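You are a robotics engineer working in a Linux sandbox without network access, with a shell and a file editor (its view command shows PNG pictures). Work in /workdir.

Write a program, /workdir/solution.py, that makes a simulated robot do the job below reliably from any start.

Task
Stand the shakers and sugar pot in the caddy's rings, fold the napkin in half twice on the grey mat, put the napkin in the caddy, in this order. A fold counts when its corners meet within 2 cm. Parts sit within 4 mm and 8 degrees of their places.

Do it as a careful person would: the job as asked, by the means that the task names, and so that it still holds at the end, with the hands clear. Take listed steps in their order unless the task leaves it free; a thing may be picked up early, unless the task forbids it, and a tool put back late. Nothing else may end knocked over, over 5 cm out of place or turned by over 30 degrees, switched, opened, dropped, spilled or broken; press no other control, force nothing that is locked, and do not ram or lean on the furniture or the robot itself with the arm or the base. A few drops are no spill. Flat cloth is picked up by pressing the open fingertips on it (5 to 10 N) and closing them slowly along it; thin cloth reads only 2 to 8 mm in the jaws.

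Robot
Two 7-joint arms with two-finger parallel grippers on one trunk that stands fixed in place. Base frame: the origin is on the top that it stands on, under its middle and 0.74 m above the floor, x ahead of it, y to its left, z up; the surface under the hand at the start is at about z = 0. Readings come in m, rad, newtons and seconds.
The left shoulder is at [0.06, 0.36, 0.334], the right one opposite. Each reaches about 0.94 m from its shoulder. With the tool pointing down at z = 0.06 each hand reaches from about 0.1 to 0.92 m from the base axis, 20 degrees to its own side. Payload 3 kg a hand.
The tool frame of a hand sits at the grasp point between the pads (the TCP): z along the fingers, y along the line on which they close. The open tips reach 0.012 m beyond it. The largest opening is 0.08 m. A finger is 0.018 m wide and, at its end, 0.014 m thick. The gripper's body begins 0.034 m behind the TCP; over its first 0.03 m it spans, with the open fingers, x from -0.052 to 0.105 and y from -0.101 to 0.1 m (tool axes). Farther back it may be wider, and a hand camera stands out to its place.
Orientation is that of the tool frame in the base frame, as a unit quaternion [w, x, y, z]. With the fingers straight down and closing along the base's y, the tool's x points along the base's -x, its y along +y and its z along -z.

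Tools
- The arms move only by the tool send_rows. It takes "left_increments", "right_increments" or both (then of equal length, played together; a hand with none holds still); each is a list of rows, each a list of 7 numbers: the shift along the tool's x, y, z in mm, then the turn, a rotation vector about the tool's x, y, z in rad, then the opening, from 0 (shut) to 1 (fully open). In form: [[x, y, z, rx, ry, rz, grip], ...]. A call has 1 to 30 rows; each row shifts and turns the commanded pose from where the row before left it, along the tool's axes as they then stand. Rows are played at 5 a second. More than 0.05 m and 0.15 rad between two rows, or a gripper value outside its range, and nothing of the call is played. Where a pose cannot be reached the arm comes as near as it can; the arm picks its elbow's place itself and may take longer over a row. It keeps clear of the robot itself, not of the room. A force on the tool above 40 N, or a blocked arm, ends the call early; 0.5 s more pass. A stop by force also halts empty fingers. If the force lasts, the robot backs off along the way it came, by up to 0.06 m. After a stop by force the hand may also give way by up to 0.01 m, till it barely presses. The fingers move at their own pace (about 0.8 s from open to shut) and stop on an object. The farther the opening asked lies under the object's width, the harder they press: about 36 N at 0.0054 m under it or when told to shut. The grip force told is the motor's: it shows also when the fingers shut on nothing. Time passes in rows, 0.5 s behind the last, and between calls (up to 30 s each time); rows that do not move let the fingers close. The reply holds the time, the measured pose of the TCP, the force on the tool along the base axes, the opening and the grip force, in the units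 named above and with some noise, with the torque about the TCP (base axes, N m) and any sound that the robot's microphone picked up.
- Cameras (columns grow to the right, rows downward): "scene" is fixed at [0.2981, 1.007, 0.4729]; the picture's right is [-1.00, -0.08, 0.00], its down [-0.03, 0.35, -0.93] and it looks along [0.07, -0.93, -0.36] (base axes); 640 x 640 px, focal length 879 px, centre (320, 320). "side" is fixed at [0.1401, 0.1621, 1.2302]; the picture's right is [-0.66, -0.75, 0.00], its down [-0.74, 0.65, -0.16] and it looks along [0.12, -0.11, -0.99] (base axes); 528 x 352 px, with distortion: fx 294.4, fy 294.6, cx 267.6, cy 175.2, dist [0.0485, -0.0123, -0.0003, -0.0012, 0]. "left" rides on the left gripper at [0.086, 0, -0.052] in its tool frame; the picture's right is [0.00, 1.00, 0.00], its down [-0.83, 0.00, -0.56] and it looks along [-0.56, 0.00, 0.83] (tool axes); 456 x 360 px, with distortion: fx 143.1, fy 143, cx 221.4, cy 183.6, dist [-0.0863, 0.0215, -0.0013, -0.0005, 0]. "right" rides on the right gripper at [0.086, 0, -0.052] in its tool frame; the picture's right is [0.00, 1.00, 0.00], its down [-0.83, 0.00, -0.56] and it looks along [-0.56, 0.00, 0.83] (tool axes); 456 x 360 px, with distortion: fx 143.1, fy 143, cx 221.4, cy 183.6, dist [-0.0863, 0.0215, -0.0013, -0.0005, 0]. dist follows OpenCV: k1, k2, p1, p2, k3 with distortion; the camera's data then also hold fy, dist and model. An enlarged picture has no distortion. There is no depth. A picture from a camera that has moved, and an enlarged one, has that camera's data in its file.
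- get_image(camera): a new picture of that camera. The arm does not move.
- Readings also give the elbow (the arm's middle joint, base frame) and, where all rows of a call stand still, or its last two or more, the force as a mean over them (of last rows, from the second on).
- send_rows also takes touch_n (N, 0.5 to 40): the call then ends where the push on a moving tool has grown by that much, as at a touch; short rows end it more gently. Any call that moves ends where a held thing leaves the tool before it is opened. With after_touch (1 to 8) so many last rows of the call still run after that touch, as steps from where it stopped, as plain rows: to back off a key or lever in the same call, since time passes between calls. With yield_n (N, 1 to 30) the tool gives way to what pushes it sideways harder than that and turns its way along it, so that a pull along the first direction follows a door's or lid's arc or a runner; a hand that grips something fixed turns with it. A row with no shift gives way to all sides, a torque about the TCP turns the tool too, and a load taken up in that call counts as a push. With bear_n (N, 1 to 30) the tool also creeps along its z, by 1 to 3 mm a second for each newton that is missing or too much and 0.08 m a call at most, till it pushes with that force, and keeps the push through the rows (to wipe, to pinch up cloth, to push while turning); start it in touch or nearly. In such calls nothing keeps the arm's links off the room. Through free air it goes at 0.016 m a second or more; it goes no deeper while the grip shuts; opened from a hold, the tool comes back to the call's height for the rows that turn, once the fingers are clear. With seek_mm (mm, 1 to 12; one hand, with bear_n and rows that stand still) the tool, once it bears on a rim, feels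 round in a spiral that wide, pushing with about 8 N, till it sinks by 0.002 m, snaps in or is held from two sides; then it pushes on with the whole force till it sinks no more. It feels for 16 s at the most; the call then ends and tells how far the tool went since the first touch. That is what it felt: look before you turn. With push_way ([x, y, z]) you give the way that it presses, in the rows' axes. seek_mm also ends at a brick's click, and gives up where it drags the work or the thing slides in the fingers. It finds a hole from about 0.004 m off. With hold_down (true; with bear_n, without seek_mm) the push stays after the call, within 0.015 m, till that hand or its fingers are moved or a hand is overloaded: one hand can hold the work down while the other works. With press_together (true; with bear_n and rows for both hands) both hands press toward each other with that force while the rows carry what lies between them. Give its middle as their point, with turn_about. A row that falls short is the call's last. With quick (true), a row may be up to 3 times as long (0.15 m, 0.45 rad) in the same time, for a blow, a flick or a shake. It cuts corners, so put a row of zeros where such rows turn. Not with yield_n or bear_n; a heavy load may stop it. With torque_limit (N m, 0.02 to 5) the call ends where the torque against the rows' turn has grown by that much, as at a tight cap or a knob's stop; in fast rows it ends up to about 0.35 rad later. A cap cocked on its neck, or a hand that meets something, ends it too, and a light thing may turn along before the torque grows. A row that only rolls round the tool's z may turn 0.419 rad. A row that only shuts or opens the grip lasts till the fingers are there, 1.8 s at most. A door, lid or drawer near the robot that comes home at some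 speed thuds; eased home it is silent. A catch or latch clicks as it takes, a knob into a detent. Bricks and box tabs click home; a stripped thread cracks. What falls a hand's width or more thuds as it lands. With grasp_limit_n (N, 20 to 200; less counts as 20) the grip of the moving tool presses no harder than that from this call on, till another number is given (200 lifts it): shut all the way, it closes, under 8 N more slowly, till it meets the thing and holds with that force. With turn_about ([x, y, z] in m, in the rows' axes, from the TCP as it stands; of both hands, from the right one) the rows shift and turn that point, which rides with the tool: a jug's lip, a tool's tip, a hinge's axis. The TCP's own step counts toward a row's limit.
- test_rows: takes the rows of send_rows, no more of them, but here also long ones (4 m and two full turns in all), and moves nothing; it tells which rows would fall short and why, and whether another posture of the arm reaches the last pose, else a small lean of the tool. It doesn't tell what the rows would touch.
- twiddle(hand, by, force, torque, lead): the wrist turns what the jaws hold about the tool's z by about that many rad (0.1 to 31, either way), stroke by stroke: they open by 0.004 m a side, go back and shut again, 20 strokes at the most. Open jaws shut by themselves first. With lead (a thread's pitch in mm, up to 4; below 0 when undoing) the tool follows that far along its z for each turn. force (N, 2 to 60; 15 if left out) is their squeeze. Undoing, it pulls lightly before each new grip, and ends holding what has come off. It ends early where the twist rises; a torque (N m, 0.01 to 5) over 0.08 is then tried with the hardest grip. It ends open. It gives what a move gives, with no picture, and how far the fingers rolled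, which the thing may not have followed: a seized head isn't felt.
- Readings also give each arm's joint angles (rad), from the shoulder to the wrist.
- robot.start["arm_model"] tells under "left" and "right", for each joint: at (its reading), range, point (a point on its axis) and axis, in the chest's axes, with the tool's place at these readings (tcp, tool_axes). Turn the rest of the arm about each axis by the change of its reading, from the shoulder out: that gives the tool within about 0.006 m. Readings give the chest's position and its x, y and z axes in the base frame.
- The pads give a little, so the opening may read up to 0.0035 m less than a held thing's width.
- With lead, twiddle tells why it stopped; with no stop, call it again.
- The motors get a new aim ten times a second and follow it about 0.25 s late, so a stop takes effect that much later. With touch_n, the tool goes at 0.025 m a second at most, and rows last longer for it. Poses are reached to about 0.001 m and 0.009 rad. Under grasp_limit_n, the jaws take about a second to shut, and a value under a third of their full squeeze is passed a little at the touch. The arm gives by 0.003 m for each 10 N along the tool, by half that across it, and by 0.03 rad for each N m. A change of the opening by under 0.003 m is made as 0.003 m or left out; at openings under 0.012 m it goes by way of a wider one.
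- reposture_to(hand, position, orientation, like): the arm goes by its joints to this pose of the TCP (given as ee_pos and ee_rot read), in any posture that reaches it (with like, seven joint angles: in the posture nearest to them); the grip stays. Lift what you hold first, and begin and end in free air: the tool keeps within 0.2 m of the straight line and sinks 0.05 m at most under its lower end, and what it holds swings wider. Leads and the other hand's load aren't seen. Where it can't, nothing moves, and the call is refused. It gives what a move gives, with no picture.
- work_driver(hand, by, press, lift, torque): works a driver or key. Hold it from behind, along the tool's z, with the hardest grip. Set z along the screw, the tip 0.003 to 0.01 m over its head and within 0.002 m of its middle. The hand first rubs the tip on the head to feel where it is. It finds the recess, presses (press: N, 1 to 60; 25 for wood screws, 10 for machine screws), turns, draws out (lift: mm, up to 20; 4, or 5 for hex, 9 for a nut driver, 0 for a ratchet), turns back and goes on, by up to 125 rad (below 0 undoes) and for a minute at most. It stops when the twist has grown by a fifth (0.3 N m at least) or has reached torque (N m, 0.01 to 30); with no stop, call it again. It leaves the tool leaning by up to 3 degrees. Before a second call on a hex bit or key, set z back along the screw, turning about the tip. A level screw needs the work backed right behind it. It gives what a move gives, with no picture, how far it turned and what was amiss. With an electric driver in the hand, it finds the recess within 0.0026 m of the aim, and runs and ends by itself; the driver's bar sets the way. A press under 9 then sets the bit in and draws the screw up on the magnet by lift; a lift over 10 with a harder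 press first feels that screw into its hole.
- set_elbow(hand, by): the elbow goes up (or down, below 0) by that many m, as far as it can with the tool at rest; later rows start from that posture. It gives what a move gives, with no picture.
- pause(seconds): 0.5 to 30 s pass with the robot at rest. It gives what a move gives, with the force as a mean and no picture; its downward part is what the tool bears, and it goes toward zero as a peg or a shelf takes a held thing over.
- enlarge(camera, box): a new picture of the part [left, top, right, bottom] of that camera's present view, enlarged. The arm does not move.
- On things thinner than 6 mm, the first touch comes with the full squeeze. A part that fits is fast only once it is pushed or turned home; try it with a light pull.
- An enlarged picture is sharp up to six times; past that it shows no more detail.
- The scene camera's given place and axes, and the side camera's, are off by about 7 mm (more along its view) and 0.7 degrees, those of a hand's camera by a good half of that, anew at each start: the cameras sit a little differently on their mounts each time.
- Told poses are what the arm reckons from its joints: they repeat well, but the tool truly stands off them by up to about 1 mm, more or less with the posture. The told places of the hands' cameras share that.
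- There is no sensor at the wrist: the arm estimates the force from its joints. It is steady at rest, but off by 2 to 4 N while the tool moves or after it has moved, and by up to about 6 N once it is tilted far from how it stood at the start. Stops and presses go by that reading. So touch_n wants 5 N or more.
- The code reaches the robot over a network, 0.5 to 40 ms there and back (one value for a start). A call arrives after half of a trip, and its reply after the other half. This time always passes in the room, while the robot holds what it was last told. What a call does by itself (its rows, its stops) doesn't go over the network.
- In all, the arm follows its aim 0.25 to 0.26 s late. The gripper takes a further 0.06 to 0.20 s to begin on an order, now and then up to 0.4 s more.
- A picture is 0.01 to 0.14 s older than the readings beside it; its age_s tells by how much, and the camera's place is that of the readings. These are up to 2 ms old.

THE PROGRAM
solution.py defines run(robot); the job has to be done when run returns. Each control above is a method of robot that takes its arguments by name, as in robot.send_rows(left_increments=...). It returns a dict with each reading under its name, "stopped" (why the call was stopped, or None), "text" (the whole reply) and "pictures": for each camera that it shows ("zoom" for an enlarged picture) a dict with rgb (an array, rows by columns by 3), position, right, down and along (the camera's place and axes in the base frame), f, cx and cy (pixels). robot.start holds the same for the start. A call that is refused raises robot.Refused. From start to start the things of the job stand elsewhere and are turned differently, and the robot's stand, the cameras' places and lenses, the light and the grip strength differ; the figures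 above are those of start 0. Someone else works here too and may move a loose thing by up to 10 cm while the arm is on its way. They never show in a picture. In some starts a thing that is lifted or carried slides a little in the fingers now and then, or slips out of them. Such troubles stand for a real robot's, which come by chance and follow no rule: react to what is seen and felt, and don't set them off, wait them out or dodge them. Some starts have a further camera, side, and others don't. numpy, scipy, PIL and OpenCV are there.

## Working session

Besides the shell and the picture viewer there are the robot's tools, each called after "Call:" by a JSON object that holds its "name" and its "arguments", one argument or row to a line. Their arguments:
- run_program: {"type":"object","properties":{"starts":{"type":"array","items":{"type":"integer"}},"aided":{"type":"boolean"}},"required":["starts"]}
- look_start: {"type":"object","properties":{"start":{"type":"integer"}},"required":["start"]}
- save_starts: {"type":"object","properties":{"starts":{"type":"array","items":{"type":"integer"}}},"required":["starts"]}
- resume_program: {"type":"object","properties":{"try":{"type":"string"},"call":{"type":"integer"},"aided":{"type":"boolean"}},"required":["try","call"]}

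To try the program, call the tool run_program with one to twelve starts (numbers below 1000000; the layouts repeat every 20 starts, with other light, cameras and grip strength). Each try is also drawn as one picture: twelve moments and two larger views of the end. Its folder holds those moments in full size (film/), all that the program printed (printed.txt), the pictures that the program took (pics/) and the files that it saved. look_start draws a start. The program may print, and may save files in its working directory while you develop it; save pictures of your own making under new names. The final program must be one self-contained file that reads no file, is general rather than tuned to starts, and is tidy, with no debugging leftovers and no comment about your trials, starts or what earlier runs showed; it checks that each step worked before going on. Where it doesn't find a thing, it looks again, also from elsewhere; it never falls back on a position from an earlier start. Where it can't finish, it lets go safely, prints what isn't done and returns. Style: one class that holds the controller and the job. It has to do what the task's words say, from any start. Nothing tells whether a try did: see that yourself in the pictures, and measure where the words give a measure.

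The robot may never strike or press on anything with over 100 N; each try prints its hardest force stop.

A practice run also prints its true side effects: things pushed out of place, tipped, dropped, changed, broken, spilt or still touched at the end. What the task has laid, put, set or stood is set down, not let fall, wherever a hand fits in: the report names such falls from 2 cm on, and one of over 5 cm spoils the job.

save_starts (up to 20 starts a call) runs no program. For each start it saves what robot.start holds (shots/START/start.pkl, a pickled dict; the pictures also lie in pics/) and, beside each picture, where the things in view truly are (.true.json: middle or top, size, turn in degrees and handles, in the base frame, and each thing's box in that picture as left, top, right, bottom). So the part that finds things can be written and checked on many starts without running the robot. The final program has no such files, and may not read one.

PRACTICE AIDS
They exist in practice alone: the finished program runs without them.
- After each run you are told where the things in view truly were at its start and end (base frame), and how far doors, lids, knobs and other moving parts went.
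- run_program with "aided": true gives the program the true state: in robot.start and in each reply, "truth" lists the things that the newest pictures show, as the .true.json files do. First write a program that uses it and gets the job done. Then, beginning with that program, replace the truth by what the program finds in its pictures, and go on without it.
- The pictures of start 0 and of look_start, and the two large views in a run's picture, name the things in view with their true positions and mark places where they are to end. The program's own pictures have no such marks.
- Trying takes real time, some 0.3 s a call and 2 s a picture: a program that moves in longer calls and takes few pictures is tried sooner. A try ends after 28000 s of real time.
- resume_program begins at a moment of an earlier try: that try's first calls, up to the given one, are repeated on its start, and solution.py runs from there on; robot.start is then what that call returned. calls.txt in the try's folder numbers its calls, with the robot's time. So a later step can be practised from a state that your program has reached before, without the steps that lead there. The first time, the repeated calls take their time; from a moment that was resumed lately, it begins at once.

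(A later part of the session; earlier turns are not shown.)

```bash
cd /workdir; cat src/20_pics.py src/40_napkin.py src/45_hand.py
```

```text
# ---------------------------------------------------------------- pictures

def make_view(picture, mount=np.zeros(6)):
    """A picture with its camera, corrected by the mount's error (shift, turn) in the camera's own axes."""
    axes = np.array([picture["right"], picture["down"], picture["along"]], float).T
    return {"picture": picture, "rgb": np.float32(picture["rgb"]), "f": picture["f"],
            "centre": np.array([picture["cx"], picture["cy"]]) - 0.5,
            "eye": np.array(picture["position"]) + axes @ mount[:3],
            "axes": axes @ Rotation.from_rotvec(mount[3:]).as_matrix()}


def project(view, points):
    local = (points - view["eye"]) @ view["axes"]
    return view["f"] * local[..., :2] / np.maximum(local[..., 2:], 1e-4) + view["centre"]


def on_plane(view, pixels, z=0.0):
    rays = at((pixels - view["centre"]) / view["f"], 1.0) @ view["axes"].T
    return (view["eye"] + rays * ((z - view["eye"][2]) / rays[..., 2:]))[..., :2]


def sample(image, pixels):
    """The picture's values at any array of pixel places; NaN outside of it."""
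    flat = np.float32(np.clip(pixels, -1e4, 1e4)).reshape(-1, 2)
    padded = np.concatenate([flat, np.zeros((-len(flat) % 1024, 2), np.float32)]).reshape(-1, 1024, 2)
    values = cv2.remap(image, padded, None, cv2.INTER_LINEAR, borderMode=cv2.BORDER_CONSTANT,
                       borderValue=(np.nan,) * 4)
    return values.reshape((-1,) + image.shape[2:])[:len(flat)].reshape(pixels.shape[:-1] + image.shape[2:])


def floor_grid(low, high, cell):
    return np.stack(np.meshgrid(np.arange(low[0], high[0], cell), np.arange(low[1], high[1], cell),
                                indexing="ij"), -1)


def log_colour(view, blur):
    return np.log(cv2.GaussianBlur(view["rgb"], (0, 0), blur) + 6.0)


def largest_blob(mask):
    labels, count = ndimage.label(mask)
    if count == 0:
        return mask
    return labels == 1 + np.argmax(np.bincount(labels.ravel())[1:])


def disc(radius):
    return cv2.getStructuringElement(cv2.MORPH_ELLIPSE, (2 * radius + 1, 2 * radius + 1))


def opened(mask, radius):
    return cv2.morphologyEx(np.uint8(mask), cv2.MORPH_OPEN, disc(radius)) > 0


def closed(mask, radius):
    return cv2.morphologyEx(np.uint8(mask), cv2.MORPH_CLOSE, disc(radius)) > 0


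def steps_across(view, image, points, normals, reach, least):
    """Pixels where the image rises most steeply near 3D points along their normals, and which were found."""
    offsets = np.arange(-reach, reach + 1e-6, 0.0005)
    profiles = sample(image, project(view, points[:, None] + offsets[:, None] * normals[:, None]))
    slopes = np.nan_to_num(profiles[:, 4:] - profiles[:, :-4])
    best = np.clip(np.argmax(slopes, 1), 1, slopes.shape[1] - 2)
    before, peak, after = (slopes[np.arange(len(best)), best + k] for k in (-1, 0, 1))
    shift = np.clip((after - before) / (2 * (2 * peak - before - after) + 1e-9), -1, 1)
    found = (peak > least) & (peak >= np.maximum(before, after))
    return project(view, points + (offsets[best + 2] + 0.0005 * shift)[:, None] * normals), found


# ---------------------------------------------------------------- the mat, and the cameras' mounts

def find_mat(view):
    """The big patch that is bluer than the table, as a box; None if there is none."""
    grid = floor_grid((0.0, -0.8), (0.85, 0.3), 0.003)
    colour = sample(log_colour(view, 1.5), project(view, at(grid, 0.0)))
    blue, green = colour[..., 2] - colour[..., 0], colour[..., 1] - (colour[..., 0] + colour[..., 2]) / 2
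    plain = (np.abs(blue) < 0.45) & (np.abs(green) < 0.16)
    if plain.sum() < 5000:
        return None
    level = cv2.threshold(np.uint8((blue[plain] + 0.5) * 255), 0, 255, cv2.THRESH_OTSU)[0] / 255 - 0.5
    blob = largest_blob(opened(closed(plain & (blue > level), 2), 12))
    if blob.sum() < 5000:
        return None
    box = bounding_box(grid[blob])
    return box if blob.sum() * 0.003 ** 2 > 0.7 * box[3] * box[4] else None


def fit_mounts(pictures, mat):
    """Fit the mat's box and each hand camera's mount to the mat's edges in (hand, picture) pairs."""
    def mount(x, hand):
        return x[5:11] if hand == "left" else x[11:17]

    def sides(box):
        corners = rectangle(box)
        edges = np.roll(corners, -1, 0) - corners
        return corners, edges, unit(edges[:, ::-1] * [1, -1])

    def misses(x, seen):
        corners, _, normals = sides(x[:5])
        off = [((on_plane(make_view(picture, mount(x, hand)), pixels) - corners[side]) * normals[side]).sum(1)
               for hand, picture, pixels, side in seen]
        return np.concatenate(off + [x[5:] * np.tile([0.05] * 3 + [0.03] * 3, 2)]) * 1000

    x = np.r_[mat, np.zeros(12)]
    side = np.repeat(np.arange(4), 40)
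    part = np.tile(np.linspace(0.04, 0.96, 40), 4)[:, None]
    for reach in (0.03, 0.01, 0.004):
        corners, edges, normals = sides(x[:5])
        seen = []
        for hand, picture in pictures:
            view = make_view(picture, mount(x, hand))
            grey = cv2.GaussianBlur(view["rgb"].mean(2), (0, 0), 0.8)
            pixels, found = steps_across(view, grey, at(corners[side] + part * edges[side], 0.0),
                                         at(normals[side], 0.0), reach, 8.0)
            seen.append((hand, {**picture, "rgb": 0}, pixels[found], side[found]))
        x = least_squares(misses, x, args=(seen,), loss="soft_l1" if reach > 0.02 else "cauchy",
                          f_scale=reach * 120, x_scale=0.003, max_nfev=25).x
    share = np.sum(np.abs(misses(x, seen)[:-12]) < 1.0) / (len(side) * len(pictures))
    return x[:5], {hand: mount(x, hand) for hand in HANDS}, share


# ---------------------------------------------------------------- the napkin

def cloth_mask(view):
    """The pixels that have the napkin's yellow."""
    tint = tints(view, 0.7)
    return (tint[..., 1] > 0.42) & (tint[..., 0] < 0.1 + 0.2 * tint[..., 1])


def hide_caddy(view, mask, caddy):
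    """A mask without the pixels that the caddy's rings and walls cover, or their mirror image in its floor."""
    mask, side = np.uint8(mask), 2 * TRAY_HALF + 0.006
    boxes = [(*in_frame(caddy, (-0.145, 0.0)), caddy[2], 0.072, 0.212)]
    boxes += [(*caddy[:2] + (TRAY_HALF - TRAY_WALL / 2) * direction(angle), angle, TRAY_WALL + 0.006, side)
              for angle in caddy[2] + np.arange(4) * np.pi / 2]
    for box in boxes:
        corners = np.concatenate([at(rectangle(box), z) for z in (2 * CADDY_FLOOR - CADDY_TOP, CADDY_TOP)])
        cv2.fillConvexPoly(mask, cv2.convexHull(np.int32(project(view, corners).round().clip(-5000, 5000))), 0)
    return mask > 0


def outline_of(view, mask, z):
    """The rim of the largest patch of a mask, laid on a level plane: anticlockwise, a point to the millimetre."""
    patch = largest_blob(opened(closed(mask, 1), 1))
    if patch.sum() < 300:
        return None
    fine = cv2.resize(cv2.GaussianBlur(np.float32(patch), (0, 0), 0.7), None, fx=2, fy=2) > 0.5
    rim = max(cv2.findContours(np.uint8(fine), cv2.RETR_EXTERNAL, cv2.CHAIN_APPROX_NONE)[0], key=len)[:, 0]
    rim = on_plane(view, ndimage.gaussian_filter1d(rim / 2 - 0.25, 1.5, axis=0, mode="wrap"), z)
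    rim = rim if cv2.contourArea(np.float32(rim), True) > 0 else rim[::-1]
    along = np.r_[0.0, np.cumsum(np.linalg.norm(np.diff(rim, axis=0), axis=1))]
    return np.stack([np.interp(np.arange(0, along[-1], 0.001), along, axis) for axis in rim.T], 1)


def area_of(outline):
    return cv2.contourArea(np.float32(outline))


def corners_of(outline):
    """The outline's sharp points and blunt extremes, each with its inward direction and how like a corner it is."""
    def bend(span):
        ahead, behind = np.roll(outline, -span, 0) - outline, outline - np.roll(outline, span, 0)
        return wrap(np.arctan2(*ahead.T[::-1]) - np.arctan2(*behind.T[::-1]))

    def leg(index, way):
        points = outline[(index + way * np.arange(4, 26)) % len(outline)]
        return points.mean(0), unit(points[-6:].mean(0) - points[:6].mean(0))

    sharpness = bend(10) + bend(24)
    hull = cv2.convexHull(np.float32(outline))
    corners = []
    for index in np.flatnonzero((sharpness == ndimage.maximum_filter1d(sharpness, 50, mode="wrap")) & (sharpness > 1.3)):
        (a, ahead), (b, behind) = leg(index, 1), leg(index, -1)
        angle = np.arccos(np.clip(ahead @ behind, -1, 1))
        inward, point = unit(ahead + behind), outline[index]
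        blunt = 0.01
        if 0.6 < angle < 2.4:
            meet = a + np.linalg.solve(np.array([ahead, -behind]).T, b - a)[0] * ahead
            blunt = length(meet - point)
            point = meet if blunt < 0.004 else point
        sunk = max(0.0, cv2.pointPolygonTest(hull, tuple(point), True))
        flaws = np.array([(angle - np.pi / 2) / 0.6, (bend(45)[index] - np.pi / 2) / 0.9, blunt / 0.006, sunk / 0.02])
        if flaws @ flaws < 2.0:
            corners.append(Corner(point, inward, np.exp(-flaws @ flaws), index))
    for outward in direction(bounding_box(outline)[2] + np.array([1, 3, 5, 7]) * np.pi / 4):
        index = np.argmax(outline @ outward)
        if all(length(corner.point - outline[index]) > 0.035 for corner in corners):
            corners.append(Corner(outline[index], -outward, 0.0, index))
    return corners


def corner_toward(outline, outward):
    """Where the edges meet at the corner that lies farthest in a direction, whatever the tip itself does."""
    tip = np.argmax(outline @ outward)
    legs = [outline[(tip + way * np.arange(14, 60)) % len(outline)] for way in (1, -1)]
    ways = [unit(leg[-15:].mean(0) - leg[:15].mean(0)) for leg in legs]
    if abs(ways[0] @ ways[1]) > 0.6:
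        return outline[tip]
    reach = np.linalg.solve(np.array([ways[0], -ways[1]]).T, legs[1].mean(0) - legs[0].mean(0))[0]
    return legs[0].mean(0) + reach * ways[0]


def quadrangle(outline):
    """The corners of a folded napkin: near right, far right, far left, near left."""
    angle = bounding_box(outline)[2]
    return np.array([corner_toward(outline, direction(angle + k * np.pi / 4)) for k in (-3, -1, 1, 3)])


def sides_of(points):
    return np.linalg.norm(np.roll(points, -1, 0) - points, axis=1)


def is_folded(outline, folds):
    """Whether an outline is that of the napkin folded in half once or twice, with its corners together."""
    corners = quadrangle(outline)
    excess = sides_of(corners) - NAPKIN * np.array([1 / folds, 0.5] * 2)
    print("shape", folds, (corners * 1000).round().astype(int).tolist(), (excess * 1000).round(), round(area_of(outline) / area_of(corners), 3))
    return -0.03 < excess.min() and excess.max() < 0.025 and abs(area_of(outline) / area_of(corners) - 1) < 0.1


def edge_grips(ends, side, flap=0.0):
    """Grips for the left and right hand at the ends of an edge, facing to its left (side 1) or right (-1).

    On a short edge the hands stand back to back.
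    """
    along = unit(ends[1] - ends[0])
    inward = side * left_of(along)
    if length(ends[1] - ends[0]) > 0.25:
        margins, rotations = [MARGIN] * 2, [pointing_down(heading(along))] * 2
    else:
        margins, rotations = SHORT_MARGINS, [pointing_down(heading(back * along), BACK_TO_BACK) for back in (1, -1)]
    return {hand: Grip(end + way * margin * along + flap * inward, inward, rotation, flap)
            for hand, end, way, margin, rotation in zip(HANDS, ends, (1, -1), margins, rotations)}


def deepened(grip, by):
    return grip._replace(place=grip.place + by * grip.inward, flap=grip.flap + by)


def astride(grip, layers=1, part=1.0, z=0.0):
    """The waypoint with the inner fingertip pressed on the cloth, and the outer one on the mat a part of its way off."""
    opening = part * (grip.flap + RUN_UP)
    lean = SQUASHED * layers / (max(opening, 0.02) + TIP_THICKNESS)
    height = TIP_HEIGHT + abs(grip.rotation.apply([0.008, 0.0, 0.0])[2]) + SQUASHED * layers - lean * opening / 2
    return (at(grip.place - opening / 2 * grip.inward, height - PRESS + z), leaning(grip.rotation, lean, -grip.inward),
            opening)


# ---------------------------------------------------------------- the hand's room

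def hand_points(opening):
    """Points on the fingers, body, camera and wrist, in the tool frame."""
    def block(xs, ys, zs):
        return np.stack(np.meshgrid(xs, ys, zs), -1).reshape(-1, 3)

    across = np.linspace(-0.101, 0.101, 15)
    parts = [block((-0.009, 0.009), np.outer((-1, 1), (opening / 2, opening / 2 + thick)).ravel(), z)
             for z, thick in ((0.012, 0.014), (-0.011, 0.02), (-0.034, 0.028))]
    parts += [block((-0.02, 0.0, 0.02), across, -0.034), block((-0.032, 0.032), across, (-0.05, -0.08, -0.11)),
              block(-0.052, (-0.02, 0.02), (-0.05, -0.085)),
              block((0.05, 0.07, 0.088, 0.105), (-0.015, 0.015), (-0.047, -0.066))]
    parts += [circle(np.zeros(2), 0.05, z, 10)[0] for z in (-0.12, -0.17, -0.22, -0.27)]
    return np.concatenate(parts)


def clearance(points, posts, fence):
    """Least distance of some points from upright posts (x, y, radius, bottom, top) and from the plane x = fence."""
    posts = np.asarray(posts, float)[:, None]
    beside = np.linalg.norm(points[:, :2] - posts[..., :2], axis=2) - posts[..., 2]
    above = np.maximum(points[:, 2] - posts[..., 4], posts[..., 3] - points[:, 2])
    return min(np.maximum(beside, above).min(), fence - points[:, 0].max())


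def swept(points, poses):
    """Where points of the tool frame pass on the way through poses (position, rotation)."""
    passed = []
    for (a, first), (b, second) in zip(poses, poses[1:]):
        swing = (first.inv() * second).as_rotvec()
        for part in np.linspace(0, 1, 2 + int(length(b - a) / 0.015 + length(swing) / 0.15)):
            passed.append(a + part * (b - a) + (first * Rotation.from_rotvec(part * swing)).apply(points))
    return np.concatenate(passed)


def backed_off(position, rotation, distance=0.1):
    return position - rotation.apply(distance * UP)


def yaw_of(rotation):
    return heading(rotation.apply([-1.0, 0.0, 0.0]))
```

```bash
cd /workdir; cat src/60_ctrl.py
```

```text
class CaddyJob:
    """The controller of the two arms and their cameras, and the steps of the job."""

    def __init__(self, robot):
        self.robot = robot
        self.reading = start = robot.start
        self.opening = {hand: FULL_OPENING for hand in HANDS}
        self.shoulder = {hand: np.add(start["arm_model"][hand]["point"][0], start["chest position"]) for hand in HANDS}
        self.lens = {hand: (start["pictures"][hand], *self.pose(hand)) for hand in HANDS}
        self.mount = {hand: np.zeros(6) for hand in HANDS}
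        self.mat = self.caddy = self.napkin = None
        self.loose, self.held = [], []
        self.filled = set()
        self.folds = 0
        self.tried = []

    # ------------------------------------------------------------ moving

    def position(self, hand):
        return np.array(self.reading[hand + "_ee_pos"])

    def rotation(self, hand):
        return Rotation.from_quat(np.roll(self.reading[hand + "_ee_rot"], -1))

    def width(self, hand):
        return self.reading[hand + "_grip_width"]

    def bearing(self, hand, place):
        """The direction in which a place lies from the hand's shoulder."""
        return heading(place[:2] - self.shoulder[hand][:2])

    def wrist_turn(self, hand, place, yaw):
        """How far the wrist is turned from the middle of its range with the hand's back facing yaw."""
        return wrap(yaw - self.bearing(hand, place) - WRIST_MIDDLE[hand])

    def reaches(self, hand, position, rotation):
        """A quick estimate of whether the arm can take a pose."""
        wrist = backed_off(position, rotation, 0.207) - self.shoulder[hand]
        turn = self.wrist_turn(hand, position, yaw_of(rotation))
        apart = length((position - self.shoulder[OTHER[hand]])[:2])
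        return length(wrist) < 0.79 and length(wrist[:2]) > 0.33 and abs(turn) < WRIST_RANGE and apart > 0.26

    def rows_for(self, paths, step, turn):
        """Rows that take hands together through waypoints (position, rotation, opening), and where each row ends.

        None keeps a part of a waypoint as it was.
        """
        now = {hand: (*self.pose(hand), self.opening[hand]) for hand in paths}
        rows, places = ({hand: [] for hand in paths} for _ in range(2))
        for leg in zip(*paths.values()):
            goal = {hand: [old if new is None else new for old, new in zip(now[hand], (*point, None, None))]
                    for hand, point in zip(paths, leg)}
            shift = {hand: goal[hand][0] - now[hand][0] for hand in paths}
            swing = {hand: (now[hand][1].inv() * goal[hand][1]).as_rotvec() for hand in paths}
            count = int(np.ceil(max(max(length(shift[hand]) / step, length(swing[hand]) / turn, 1) for hand in paths)))
            for hand in paths:
                for k, opening in enumerate(np.linspace(now[hand][2], goal[hand][2], count + 1)[1:]):
                    rotation = now[hand][1] * Rotation.from_rotvec(swing[hand] * k / count)
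                    rows[hand].append([*rotation.inv().apply(shift[hand]) * 1000 / count, *swing[hand] / count,
                                       np.clip(opening / FULL_OPENING, 0, 1)])
                    places[hand].append(now[hand][0] + shift[hand] * (k + 1) / count)
            now = goal
        return {hand: np.array(rows[hand]) for hand in paths}, places

    def move(self, paths, step=0.045, turn=0.14, **options):
        """Play waypoints. Returns whether an asked-for touch ended the move; any other stop is an error."""
        rows, places = self.rows_for(paths, step, turn)
        for first in range(0, len(next(iter(rows.values()))), 30):
            part = {hand: rows[hand][first:first + 30] for hand in paths}
            self.reading = self.robot.send_rows(**{hand + "_increments": part[hand].tolist() for hand in paths},
                                                **options)
            self.opening.update({hand: part[hand][-1, 6] * FULL_OPENING for hand in paths})
            stopped = self.reading["stopped"]
            if stopped and ("as was asked" in stopped or "seek_mm" in options):
                return True
            if stopped:
                raise RuntimeError(stopped)
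            if any(length(self.position(hand) - places[hand][first:first + 30][-1]) > 0.012 for hand in paths):
                raise RuntimeError("an arm fell short of its aim")
        return False

    def route(self, hand, start, end, height):
        """Poses from one to another: up to a height, across with the wrist turning inside its range, and down."""
        shoulder = self.shoulder[hand]
        first, last = (at(position, max(position[2], height)) for position, _ in (start, end))
        yaws = [self.bearing(hand, position) + WRIST_MIDDLE[hand] + self.wrist_turn(hand, position, yaw_of(rotation))
                for position, rotation in (start, end)]
        leans = [Rotation.from_euler("z", -yaw) * rotation for yaw, (_, rotation) in zip(yaws, (start, end))]
        halfway = Rotation.from_euler("z", np.mean(yaws)) * Rotation.concatenate(leans).mean()
        middle = (first + last) / 2 - shoulder
        middle[:2] *= max(1.0, min(0.42, *(length((p - shoulder)[:2]) for p in (first, last))) / length(middle[:2]))
        return [(first, start[1]), (shoulder + middle, halfway), (last, end[1]), end]

    def pose(self, hand):
        return self.position(hand), self.rotation(hand)

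    def travel(self, hand, position, rotation, opening=None, height=CLEAR_HEIGHT, step=0.045):
        up, across, *down = self.route(hand, self.pose(hand), (position, rotation), height)
        self.move({hand: [up, (*across, opening), *down]}, step)

    def lower(self, hand, height, force=6):
        """Go straight down toward a height until the tool or its load touches; whether it did."""
        return self.move({hand: [(at(self.position(hand), height),)]}, touch_n=force)

    def feasible(self, paths):
        rows, _ = self.rows_for(paths, 0.2, 0.6)
        reply = self.robot.test_rows(**{hand + "_increments": rows[hand].tolist() for hand in paths})
        return "fall short" not in reply["text"]

    def set_opening(self, openings, **options):
        self.move({hand: [(None, None, opening)] * 3 for hand, opening in openings.items()}, **options)

    def attempt(self, step, *arguments, **options):
        """Run a step; whether it went through without trouble."""
        try:
            step(*arguments, **options)
        except (RuntimeError, self.robot.Refused) as trouble:
            print(f"Trouble: {trouble}")
            return False
        return True

    def settle_at(self, hand, position, rotation, opening):
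        """Go to a pose in free air and see to it that the elbow stands upright there."""
        there = (length(self.position(hand) - position) < 0.02
                 or self.attempt(self.travel, hand, position, rotation, opening))
        if not there or np.abs(self.reading[hand + "_joint angles"])[[2, 4]].max() > 0.3:
            turn = self.wrist_turn(hand, position, yaw_of(rotation)) + WRIST_MIDDLE[hand]
            mirror = -1.0 if hand == "left" else 1.0
            self.reading = self.robot.reposture_to(
                hand=hand, position=position.tolist(), orientation=np.roll(rotation.as_quat(), 1).tolist(),
                like=[mirror * self.bearing(hand, position), 0.0, 0.0, 2.4, 0.0, 0.9, -mirror * turn])

    def park(self, hand):
        """Take a hand out of the other's way."""
        outward = 0.6 if hand == "left" else -0.6
        self.settle_at(hand, at(self.shoulder[hand][:2] + 0.38 * direction(outward), 0.3), pointing_down(outward),
                       FULL_OPENING)

    # ------------------------------------------------------------ looking

    def look(self, hand, centre, half, top=0.0):
        """An enlarged view, by a hand's camera, of the box round a place on the table."""
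        picture, position, rotation = self.lens[hand]
        points = np.array([at(centre[:2] + half * np.array([x, y]), z)
                           for x in (-1, 0, 1) for y in (-1, 0, 1) for z in (0.0, top)])
        as_at_start = position + (rotation * self.rotation(hand).inv()).apply(points - self.position(hand))
        lens = make_view(picture)
        rays = np.clip((project(lens, as_at_start) - lens["centre"]) / lens["f"], -2, 2)
        square = (rays ** 2).sum(1, keepdims=True)
        pixels = lens["centre"] + lens["f"] * rays * (1 + picture["dist"][0] * square + picture["dist"][1] * square ** 2)
        size = np.array(picture["rgb"].shape[1::-1])
        low = np.clip(pixels.min(0), 0, size - 40)
        box = np.r_[low, np.clip(pixels.max(0), low + 40, size)]
        zoom = self.robot.enlarge(camera=hand, box=box.astype(int).tolist())["pictures"]["zoom"]
        return make_view(zoom, self.mount[hand])

    def look_from_above(self, hand, centre, half, shift=(0.05, 0.0), yaw=0.0, pitch=0.3, top=0.0):
        self.travel(hand, at(centre[:2] + np.array(shift), 0.33), pointing_down(yaw, pitch), FULL_OPENING)
        return self.look(hand, centre, half, top)

    def find_workplace(self):
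        """Find the mat, and learn from its edges how the hands' cameras sit on their mounts."""
        self.park("left")
        for centre in ((0.4, -0.25), (0.4, -0.05), (0.4, -0.45), (0.35, 0.1)):
            mat = find_mat(self.look_from_above("right", np.array(centre), 0.45))
            if mat is not None:
                break
        else:
            raise RuntimeError("the mat wasn't found")
        pictures = []
        for hand, shift, yaw, pitch in (("right", (0.1, -0.11), 0.0, 0.45), ("right", (0.1, 0.13), 0.0, 0.35),
                                        ("right", (0.05, 0.08), np.pi / 2, 0.45), ("left", (0.02, 0.23), 0.0, 0.3),
                                        ("left", (0.02, 0.13), -np.pi / 2, 0.3)):
            if hand == "left":
                self.park("right")
            view = self.look_from_above(hand, mat, mat[3:] / 2 + 0.05, shift, yaw, pitch)
            pictures.append((hand, view["picture"]))
        self.mat, self.mount, share = fit_mounts(pictures, mat)
        if share < 0.4:
            raise RuntimeError("the mat's edges weren't seen clearly")
        self.park("left")
```

```bash
cd /workdir; cat src/80_napkin.py
```

```text
    # ------------------------------------------------------------ handling cloth

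    def on_mat(self, ahead, from_left):
        """The place on the mat that lies so far ahead of its middle and so far in from its left edge."""
        return in_frame(self.mat, (ahead, self.mat[4] / 2 - from_left))

    def lane(self, far, ahead):
        """A place for the napkin's middle line, far in from the mat's left edge and at least so far from the trunk."""
        return self.on_mat(max(0.02, ahead - self.mat[0]), far)

    def cloth_in(self, view, z):
        return outline_of(view, hide_caddy(view, cloth_mask(view), self.caddy), z)

    def see_napkin(self):
        """The outline of the whole napkin, from above."""
        self.park("left")
        centres = [self.on_mat(-0.1, -0.1), self.on_mat(0.02, 0.2), self.caddy[:2], self.on_mat(-0.05, -0.25),
                   self.on_mat(0.02, 0.38)]
        for centre in centres if self.napkin is None else [self.napkin] + centres:
            for half in (0.27, 0.33):
                stand = np.clip(centre, self.on_mat(-0.03, 0.33), [self.on_mat(0.1, 0.0)[0], self.caddy[1]])
                view = self.look_from_above("right", centre, half, stand - centre + [0.05, 0.0], top=0.02)
                z = LAYER * 2 ** self.folds
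                outline = self.cloth_in(view, z)
                if outline is None or area_of(outline) < 0.08 * NAPKIN ** 2:
                    break
                pixels, centre = project(view, at(outline, z)), outline.mean(0)
                if pixels.min() > 3 and np.all(pixels.max(0) < np.array(view["rgb"].shape[1::-1]) - 4):
                    self.napkin = centre
                    trueK(self, "seen%d" % self.folds, False)
                    return outline
        raise RuntimeError("the napkin wasn't found")

    def edge_grip(self, hand, corner, way, backs, pitches=(0.0, 0.25, -0.2)):
        """A grip beside a corner, on the edge that leaves it anticlockwise (way 1) or clockwise (-1); None if none.

        The back of the hand faces along that edge (back 1) or the other way (-1).
        """
        along, inward = turned(corner.inward, -way * np.pi / 4), turned(corner.inward, way * np.pi / 4)
        for pitch in pitches:
            for back in backs:
                grip = Grip(corner.point + MARGIN * along + FLAP * inward, inward,
                            pointing_down(heading(back * along), pitch), FLAP)
                position, rotation, opening = astride(grip, z=0.004)
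                points = position + rotation.apply(hand_points(opening))
                if (length(position[:2] - self.shoulder[hand][:2]) > 0.37 and self.reaches(hand, position, rotation)
                        and clearance(points, self.posts(None), self.fence()) > 0.003):
                    return grip
        return None

    def way_to(self, hand, grip):
        """Poses from where the hand is to above a grip; the turning is done a little short of it."""
        position, rotation, opening = astride(grip, z=0.07)
        return [(*pose, opening) for pose in self.route(hand, self.pose(hand), (position - [0.015, 0.0, 0.0], rotation),
                                                        CLEAR_HEIGHT)]

    def can_pinch(self, grips):
        return self.feasible({hand: self.way_to(hand, grip) + [astride(grip), (at(grip.place, 0.18),)]
                              for hand, grip in grips.items()})

    def pinch(self, grips, layers=1):
        """Pick up an edge; a hand that misses it tries again farther in."""
        self.move({hand: self.way_to(hand, grip) for hand, grip in grips.items()})
        for hand in grips:
            self.bend_wrist(hand)
        for deeper in (0.0, 0.012):
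            missing = {hand: deepened(grip, deeper) for hand, grip in grips.items() if not self.holds_cloth(hand)}
            if missing:
                self.close_on_edge(missing, layers)
        self.held = list(grips)
        self.check_hold()

    def bend_wrist(self, hand):
        """Swing the elbow out if the wrist is nearly straight: like that the arm can't tell how hard it presses."""
        if abs(self.reading[hand + "_joint angles"][5]) < 0.33:
            self.reading = self.robot.set_elbow(hand=hand, by=-0.05)

    def close_on_edge(self, grips, layers):
        """Press the open fingertips down astride an edge and bring the outer one slowly to the inner one."""
        down, left = [(1.0, z) for z in (0.04, 0.03, 0.02, 0.008, 0.003, 0.0, 0.0, 0.0)], 1.0
        for _ in range(3):
            closing = [(part, 0.0) for part in np.linspace(left, 0, 2 + int(10 * left))[1:]]
            if self.attempt(self.move, {hand: [astride(grip, layers, *station) for station in down + closing]
                                        for hand, grip in grips.items()}, grasp_limit_n=200):
                break
            down, left = [], min(1.0, max(self.width(hand) / (grip.flap + RUN_UP) for hand, grip in grips.items()))
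        print("press", [(self.position(hand)[2], self.reading[hand + "_ft_force"][2], self.reading[hand + "_joint angles"][5]) for hand in grips])
        self.opening.update(dict.fromkeys(grips, 0.0))
        self.attempt(self.move, {hand: [(self.position(hand) + z * UP,) for z in (0.006, 0.014)] for hand in grips})
        print("pinch", [(self.position(hand), self.width(hand)) for hand in grips])

    def holds_cloth(self, hand):
        return self.opening[hand] == 0 and self.width(hand) > 0.0006

    def check_hold(self):
        if not all(self.holds_cloth(hand) for hand in self.held):
            raise RuntimeError("the napkin isn't in the fingers")

    def carry(self, grips, stations, floor=0.0, step=0.015):
        """Take the hands through stations: how far inward of their grips, the tips' height over a floor, the opening."""
        self.move({hand: [(at(grip.place + inward * grip.inward, TIP_HEIGHT + floor + z), grip.rotation, *opening)
                          for inward, z, *opening in stations] for hand, grip in grips.items()}, step)
        self.check_hold()

    def drop_edge(self, grips, floor, release=OPEN_UP + STROKE):
        """Set the held edge down at the grips' places, floor high, let it go and lift the hands."""
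        self.carry(grips, SET_DOWN, floor)
        trueK(self, "laid")
        self.held = []
        self.carry(grips, release, floor, 0.03)
        self.lift_hands(grips)

    def lay_edge(self, target, floor):
        """Lay the held edge flat on the ends of the free one, which are looked at again, and lift the hands."""
        grips = edge_grips(target, -1)
        self.carry(grips, ((-0.09, 0.075),) + SET_DOWN, floor)
        trueK(self, "laid")
        self.held = []
        self.carry(grips, OPEN_UP + TAKE_AGAIN, floor, 0.02)
        print("again", [self.width(hand) for hand in grips])
        trueK(self, "again")
        self.held = [hand for hand in grips if self.holds_cloth(hand)]
        self.carry(grips, BEND_BACK, floor)
        seen, inward = self.corners_near(target, 0.022, 0.06), grips["left"].inward
        grips = edge_grips([old if new is None else old + (new - old) @ inward * inward
                            for old, new in zip(target, seen)], -1)
        self.carry(grips, BRING_OVER, floor)
        self.held = []
        self.carry(grips, LET_FALL, floor)
        self.lift_hands(grips)

    def lift_hands(self, hands):
        """Lift hands from the cloth; the left one backs out from under the right arm as it rises."""
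        ways = {"left": ((0.0, 0.02, 0.06), (0.0, 0.13, 0.17)), "right": ((0.0, 0.0, 0.08), (-0.02, 0.0, 0.2))}
        self.move({hand: [(at(self.position(hand)[:2] + (x, y), z),) for x, y, z in ways[hand]] for hand in hands})

    # ------------------------------------------------------------ spreading the napkin

    def novelty(self, point):
        return -0.35 * sum(length(point - place) < 0.04 for place in self.tried)

    def drag_onto_mat(self, corners):
        """Pull the napkin by one corner across the mat."""
        goal = self.on_mat(0.12, 0.4)
        for corner in sorted(corners, key=lambda c: c.inward @ unit(goal - c.point) - c.merit - self.novelty(c.point)):
            for hand, way in ((hand, way) for hand in HANDS[::-1] for way in (1, -1)):
                grip = self.edge_grip(hand, corner, way, (1, -1))
                if grip:
                    end = goal if hand == "right" else self.on_mat(0.0, 0.24)
                    self.tried.append(corner.point)
                    self.park(OTHER[hand])
                    self.pinch({hand: grip})
                    onward = unit(end - grip.place)
                    yaw = yaw_of(grip.rotation) + wrap(2 * (heading(onward) - heading(grip.inward))) / 2
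                    if not self.reaches(hand, at(end, 0.02), pointing_down(yaw)):
                        yaw = yaw_of(grip.rotation)
                    self.move({hand: [(at(grip.place + 0.03 * onward, 0.06),),
                                      (at(end - 0.03 * onward, 0.05), pointing_down(yaw))]}, 0.03)
                    self.napkin, self.tried = end - 0.2 * onward, []
                    self.drop_edge({hand: Grip(end + 0.038 * onward, onward, pointing_down(yaw))}, LAYER)
                    return
        raise RuntimeError("no corner of the napkin can be reached")

    def corner_pair(self, corners, rim):
        """The two corners likeliest to be neighbours, and grips for both hands at them; None if there are none."""
        pairs = []
        for first in corners:
            for second in corners:
                span = length(second.point - first.point)
                way = 1 if (second.index - first.index) % rim < rim / 2 else -1
                if 0.21 < span < NAPKIN + 0.035 and unit(second.point - first.point) @ unit([1.0, -1.0]) > -0.35:
                    apart = np.interp(span, (0.23, 0.29), (0.2, 0.0))
                    grips = {"left": self.edge_grip("left", first, way, (1,), (-apart, 0.0, 0.25)),
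                             "right": self.edge_grip("right", second, -way, (-1,), (apart, 0.25, -0.2))}
                    merit = sum(corner.merit + self.novelty(corner.point) for corner in (first, second))
                    if all(grips.values()):
                        pairs.append((merit + 3 * min(span, NAPKIN) + (second.point - first.point)[0] / span,
                                      (first, second), grips))
        pairs.sort(key=lambda pair: -pair[0])
        return next((pair[1:] for pair in pairs if self.can_pinch(pair[2])), None)

    def swing(self, stations, *arguments, **options):
        """Take both hands through stations: their middle, height, span from left to right hand, and lean apart."""
        def pose(side, middle, z, span, lean):
            if lean is None:
                return at(middle + side * span / 2, z), None
            pitch = lean * (side < 0) * np.interp(middle[1] - self.shoulder["right"][1], (0.07, 0.22), (0.8, 0.0))
            pitch += side * np.interp(length(span), (0.21, 0.29), (0.22, 0.0))
            return (at(middle + side * span / 2, z),
                    leaning(pointing_down(heading(span), pitch), lean * (0.85 - 0.15 * side), -side * left_of(span)))

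        self.move({hand: [pose(side, *station) for station in stations] for hand, side in zip(HANDS, (-1, 1))},
                  *arguments, **options)
        self.check_hold()

    def hang(self, grips):
        """Lift the napkin by two pinched corners and pull it taut over the mat's left edge. Returns the hands' span."""
        across, start = direction(self.mat[2]), self.lane(0.02, 0.412)
        span = grips["right"].place - grips["left"].place
        middle, width = grips["left"].place + span / 2, min(length(span), NAPKIN - 0.045) - 0.003
        aside = middle + [0.0, max(0.0, start[1] - 0.07 - grips["left"].place[1])]
        self.swing([(middle, 0.05, span, None), (aside, 0.17, span, 0.15),
                    ((aside + start) / 2, 0.28, width * unit(unit(span) + across), 0.4),
                    (start, 0.37, width * across, 0.4)], 0.035)
        self.swing([(start, 0.37, (NAPKIN - 0.02) * across, None)], touch_n=5)
        span = (length(self.position("right") - self.position("left")) - 0.004) * across
        print("span", span, [self.reading[hand + "_ft_force"] for hand in HANDS])
        return span

    def lay_out(self, span):
        """Lay the hanging napkin out over the mat from left to right, and let go."""
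        end = min(0.335, self.on_mat(0.0, 0.0)[1] - self.shoulder["right"][1] - 0.01)
        self.swing([(self.lane(far, 0.44), z, span, lean) for far, z, lean in
                    ((0.0, 0.35, 0.35), (0.03, 0.315, 0.35), (0.11, 0.27, 0.35), (0.24, 0.12, 0.15),
                     (end - 0.025, 0.05, 0.0))], 0.03)
        self.napkin = self.lane(0.2, 0.44)
        self.tried = [self.lane(end + 0.038, 0.44) + side * (span / 2 + MARGIN * unit(span)) for side in (-1, 1)]
        self.drop_edge(edge_grips(self.tried, -1), LAYER)

    # ------------------------------------------------------------ folding

    def corners_near(self, expected, reach, half):
        """The ends of the napkin's free edge, each as the hand on its side sees it; None for one that doesn't lie well."""
        along, found = unit(expected[1] - expected[0]), []
        for hand, place, side in zip(HANDS, expected, (-1, 1)):
            outline = self.cloth_in(self.look(hand, place, half), 0.007)
            corners = [corner for corner in ([] if outline is None else corners_of(outline))
                       if length(corner.point - place) < reach and corner.inward @ (left_of(along) - side * along) > 1.0]
            print("free", hand, (place * 1000).round(), [((c.point * 1000).round(), round(c.merit, 2)) for c in corners])
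            best = max(corners, key=lambda corner: corner.merit, default=None)
            found.append(best.point if best and best.merit > 0.2 else None)
        trueK(self, "mid", False)
        return found

    def fold_hanging(self, span):
        """Trail the hanging napkin's lower half onto the mat and lay the held edge back on the free one.

        Returns False, with the napkin hanging again, if its free corners don't lie well.
        """
        far = min(0.315, self.on_mat(0.0, 0.0)[1] - self.shoulder["right"][1] - 0.01)
        self.swing([(self.lane(far - back, ahead), z, span, lean) for back, ahead, z, lean in
                    ((0.215, 0.407, 0.36, 0.5), (0.0, 0.407, 0.355, 0.5), (0.025, 0.4, 0.315, 0.5),
                     (0.115, 0.38, 0.28, 0.45), (0.275, 0.38, 0.2, 0.2), (0.305, 0.38, 0.115, 0.0),
                     (0.26, 0.38, 0.125, 0.0), (0.205, 0.38, 0.11, 0.0))], 0.026)
        expected = [self.lane(far - 0.075, 0.39) + [0.01, 0.0] + side * unit(span) * NAPKIN / 2 for side in (-1, 1)]
        target = self.corners_near(expected, 0.06, 0.11)
        if any(corner is None for corner in target) or length(target[1] - target[0]) < 0.92 * NAPKIN:
            self.swing([(self.lane(0.04, 0.412), 0.37, span, 0.35)], 0.03)
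            return False
        self.napkin = np.mean(target, 0) + NAPKIN / 4 * left_of(unit(span))
        self.lay_edge(target, 2 * LAYER)
        self.folds = 1
        return True

    def fold_once(self, outline):
        """Bring the napkin a stage nearer to its first fold: onto the mat, spread out, or folded."""
        corners = corners_of(outline)
        share = area_of(outline) / NAPKIN ** 2
        print("open", round(share, 2), [((c.point * 1000).round().astype(int).tolist(), round(c.merit, 2)) for c in corners])
        pair = self.corner_pair(corners, len(outline)) if share > 0.33 else None
        if pair is None:
            return self.drag_onto_mat(corners)
        (first, second), grips = pair
        clean = (min(first.merit, second.merit) > 0.45 and length(second.point - first.point) > NAPKIN - 0.025
                 and grips["left"].inward[1] < -0.8)
        self.tried += [first.point, second.point]
        grips = {hand: deepened(grip, 0.0 if clean else 0.007) for hand, grip in grips.items()}
        self.pinch(grips)
        span = self.hang(grips)
        if not (clean and (self.fold_hanging(span) or self.fold_hanging(span))):
            self.lay_out(span)

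    def fold_again(self, corners):
        """Fold the far end of the halved napkin onto its near end, after drawing that away from the trunk."""
        ends = np.minimum(corners[[2, 1]], [self.fence() - 0.095, np.inf])
        grips = edge_grips(ends, -1, FLAP + 0.004)
        self.pinch(grips, 2)
        trueK(self, "held")
        near, inward, place = corners[[3, 0]], grips["right"].inward, grips["right"].place
        top = place[0] - min(self.fence() - 0.11, 0.6)
        self.carry(grips, ((0.0, 0.02), (top, 0.19), (top + 0.025, 0.115), (top + 0.07, 0.1)))
        expected = near - ((near - place) @ inward - top - 0.2)[:, None] * inward
        _, corner = self.corners_near(expected, 0.06, 0.11)
        if corner is None:
            raise RuntimeError("the near end of the napkin doesn't lie well")
        self.napkin = corner + (ends[0] - ends[1]) / 2 - NAPKIN / 4 * inward
        grips = edge_grips([corner + ends[0] - ends[1], corner], -1, 0.012)
        self.carry(grips, ((-0.1, 0.075),), 4 * LAYER)
        self.drop_edge(grips, 4 * LAYER)
        self.folds = 2

    def put_in_caddy(self, corners):
        """Lift the folded napkin by its open edge and trail it into the tray."""
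        half = length(corners[3] - corners[0]) / 2
        ends = edge_grips([in_frame(self.caddy, (0.085, side * half)) for side in (1, -1)], 1)
        grips = edge_grips(corners[[3, 0]], 1, FLAP + 0.006)
        self.pinch(grips, 4)
        trueK(self, "held")
        self.carry(grips, ((0.0, 0.02), (0.05, 0.1), (0.08, 0.23)), step=0.02)
        self.carry(ends, ((-0.18, 0.23),), step=0.025)
        self.carry(ends, ((-0.18, 0.155), (-0.155, 0.125), (-0.09, 0.07)), step=0.012)
        self.napkin = self.caddy[:2]
        self.drop_edge(ends, CADDY_FLOOR + 4 * LAYER, OPEN_UP + ((-0.028, 0.01, 0.05), (-0.028, 0.03, 0.05)))

    def in_caddy(self, outline):
        """Whether an outline is that of the folded napkin, lying within the tray's walls."""
        box = bounding_box(outline)
        reach = np.abs(turned(outline - self.caddy[:2], -self.caddy[2])).max()
        print("tray", box, reach, area_of(outline) / NAPKIN ** 2)
        return reach < TRAY_HALF + 0.003 and area_of(outline) > max(0.14 * NAPKIN ** 2, 0.75 * box[3] * box[4])

    def serve_napkin(self):
        for _ in range(8):
            try:
                outline = self.see_napkin()
                if self.folds == 2 and self.in_caddy(outline):
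                    return
                if self.folds and not is_folded(outline, self.folds):
                    raise RuntimeError("bad fold")
                    self.folds = 0
                if self.folds == 0:
                    self.fold_once(outline)
                else:
                    keep(self)
                    (self.fold_again, self.put_in_caddy)[self.folds - 1](quadrangle(outline))
            except RuntimeError as trouble:
                print(f"Trouble: {trouble}")
                raise
        raise RuntimeError("the napkin isn't folded and in the caddy")
```

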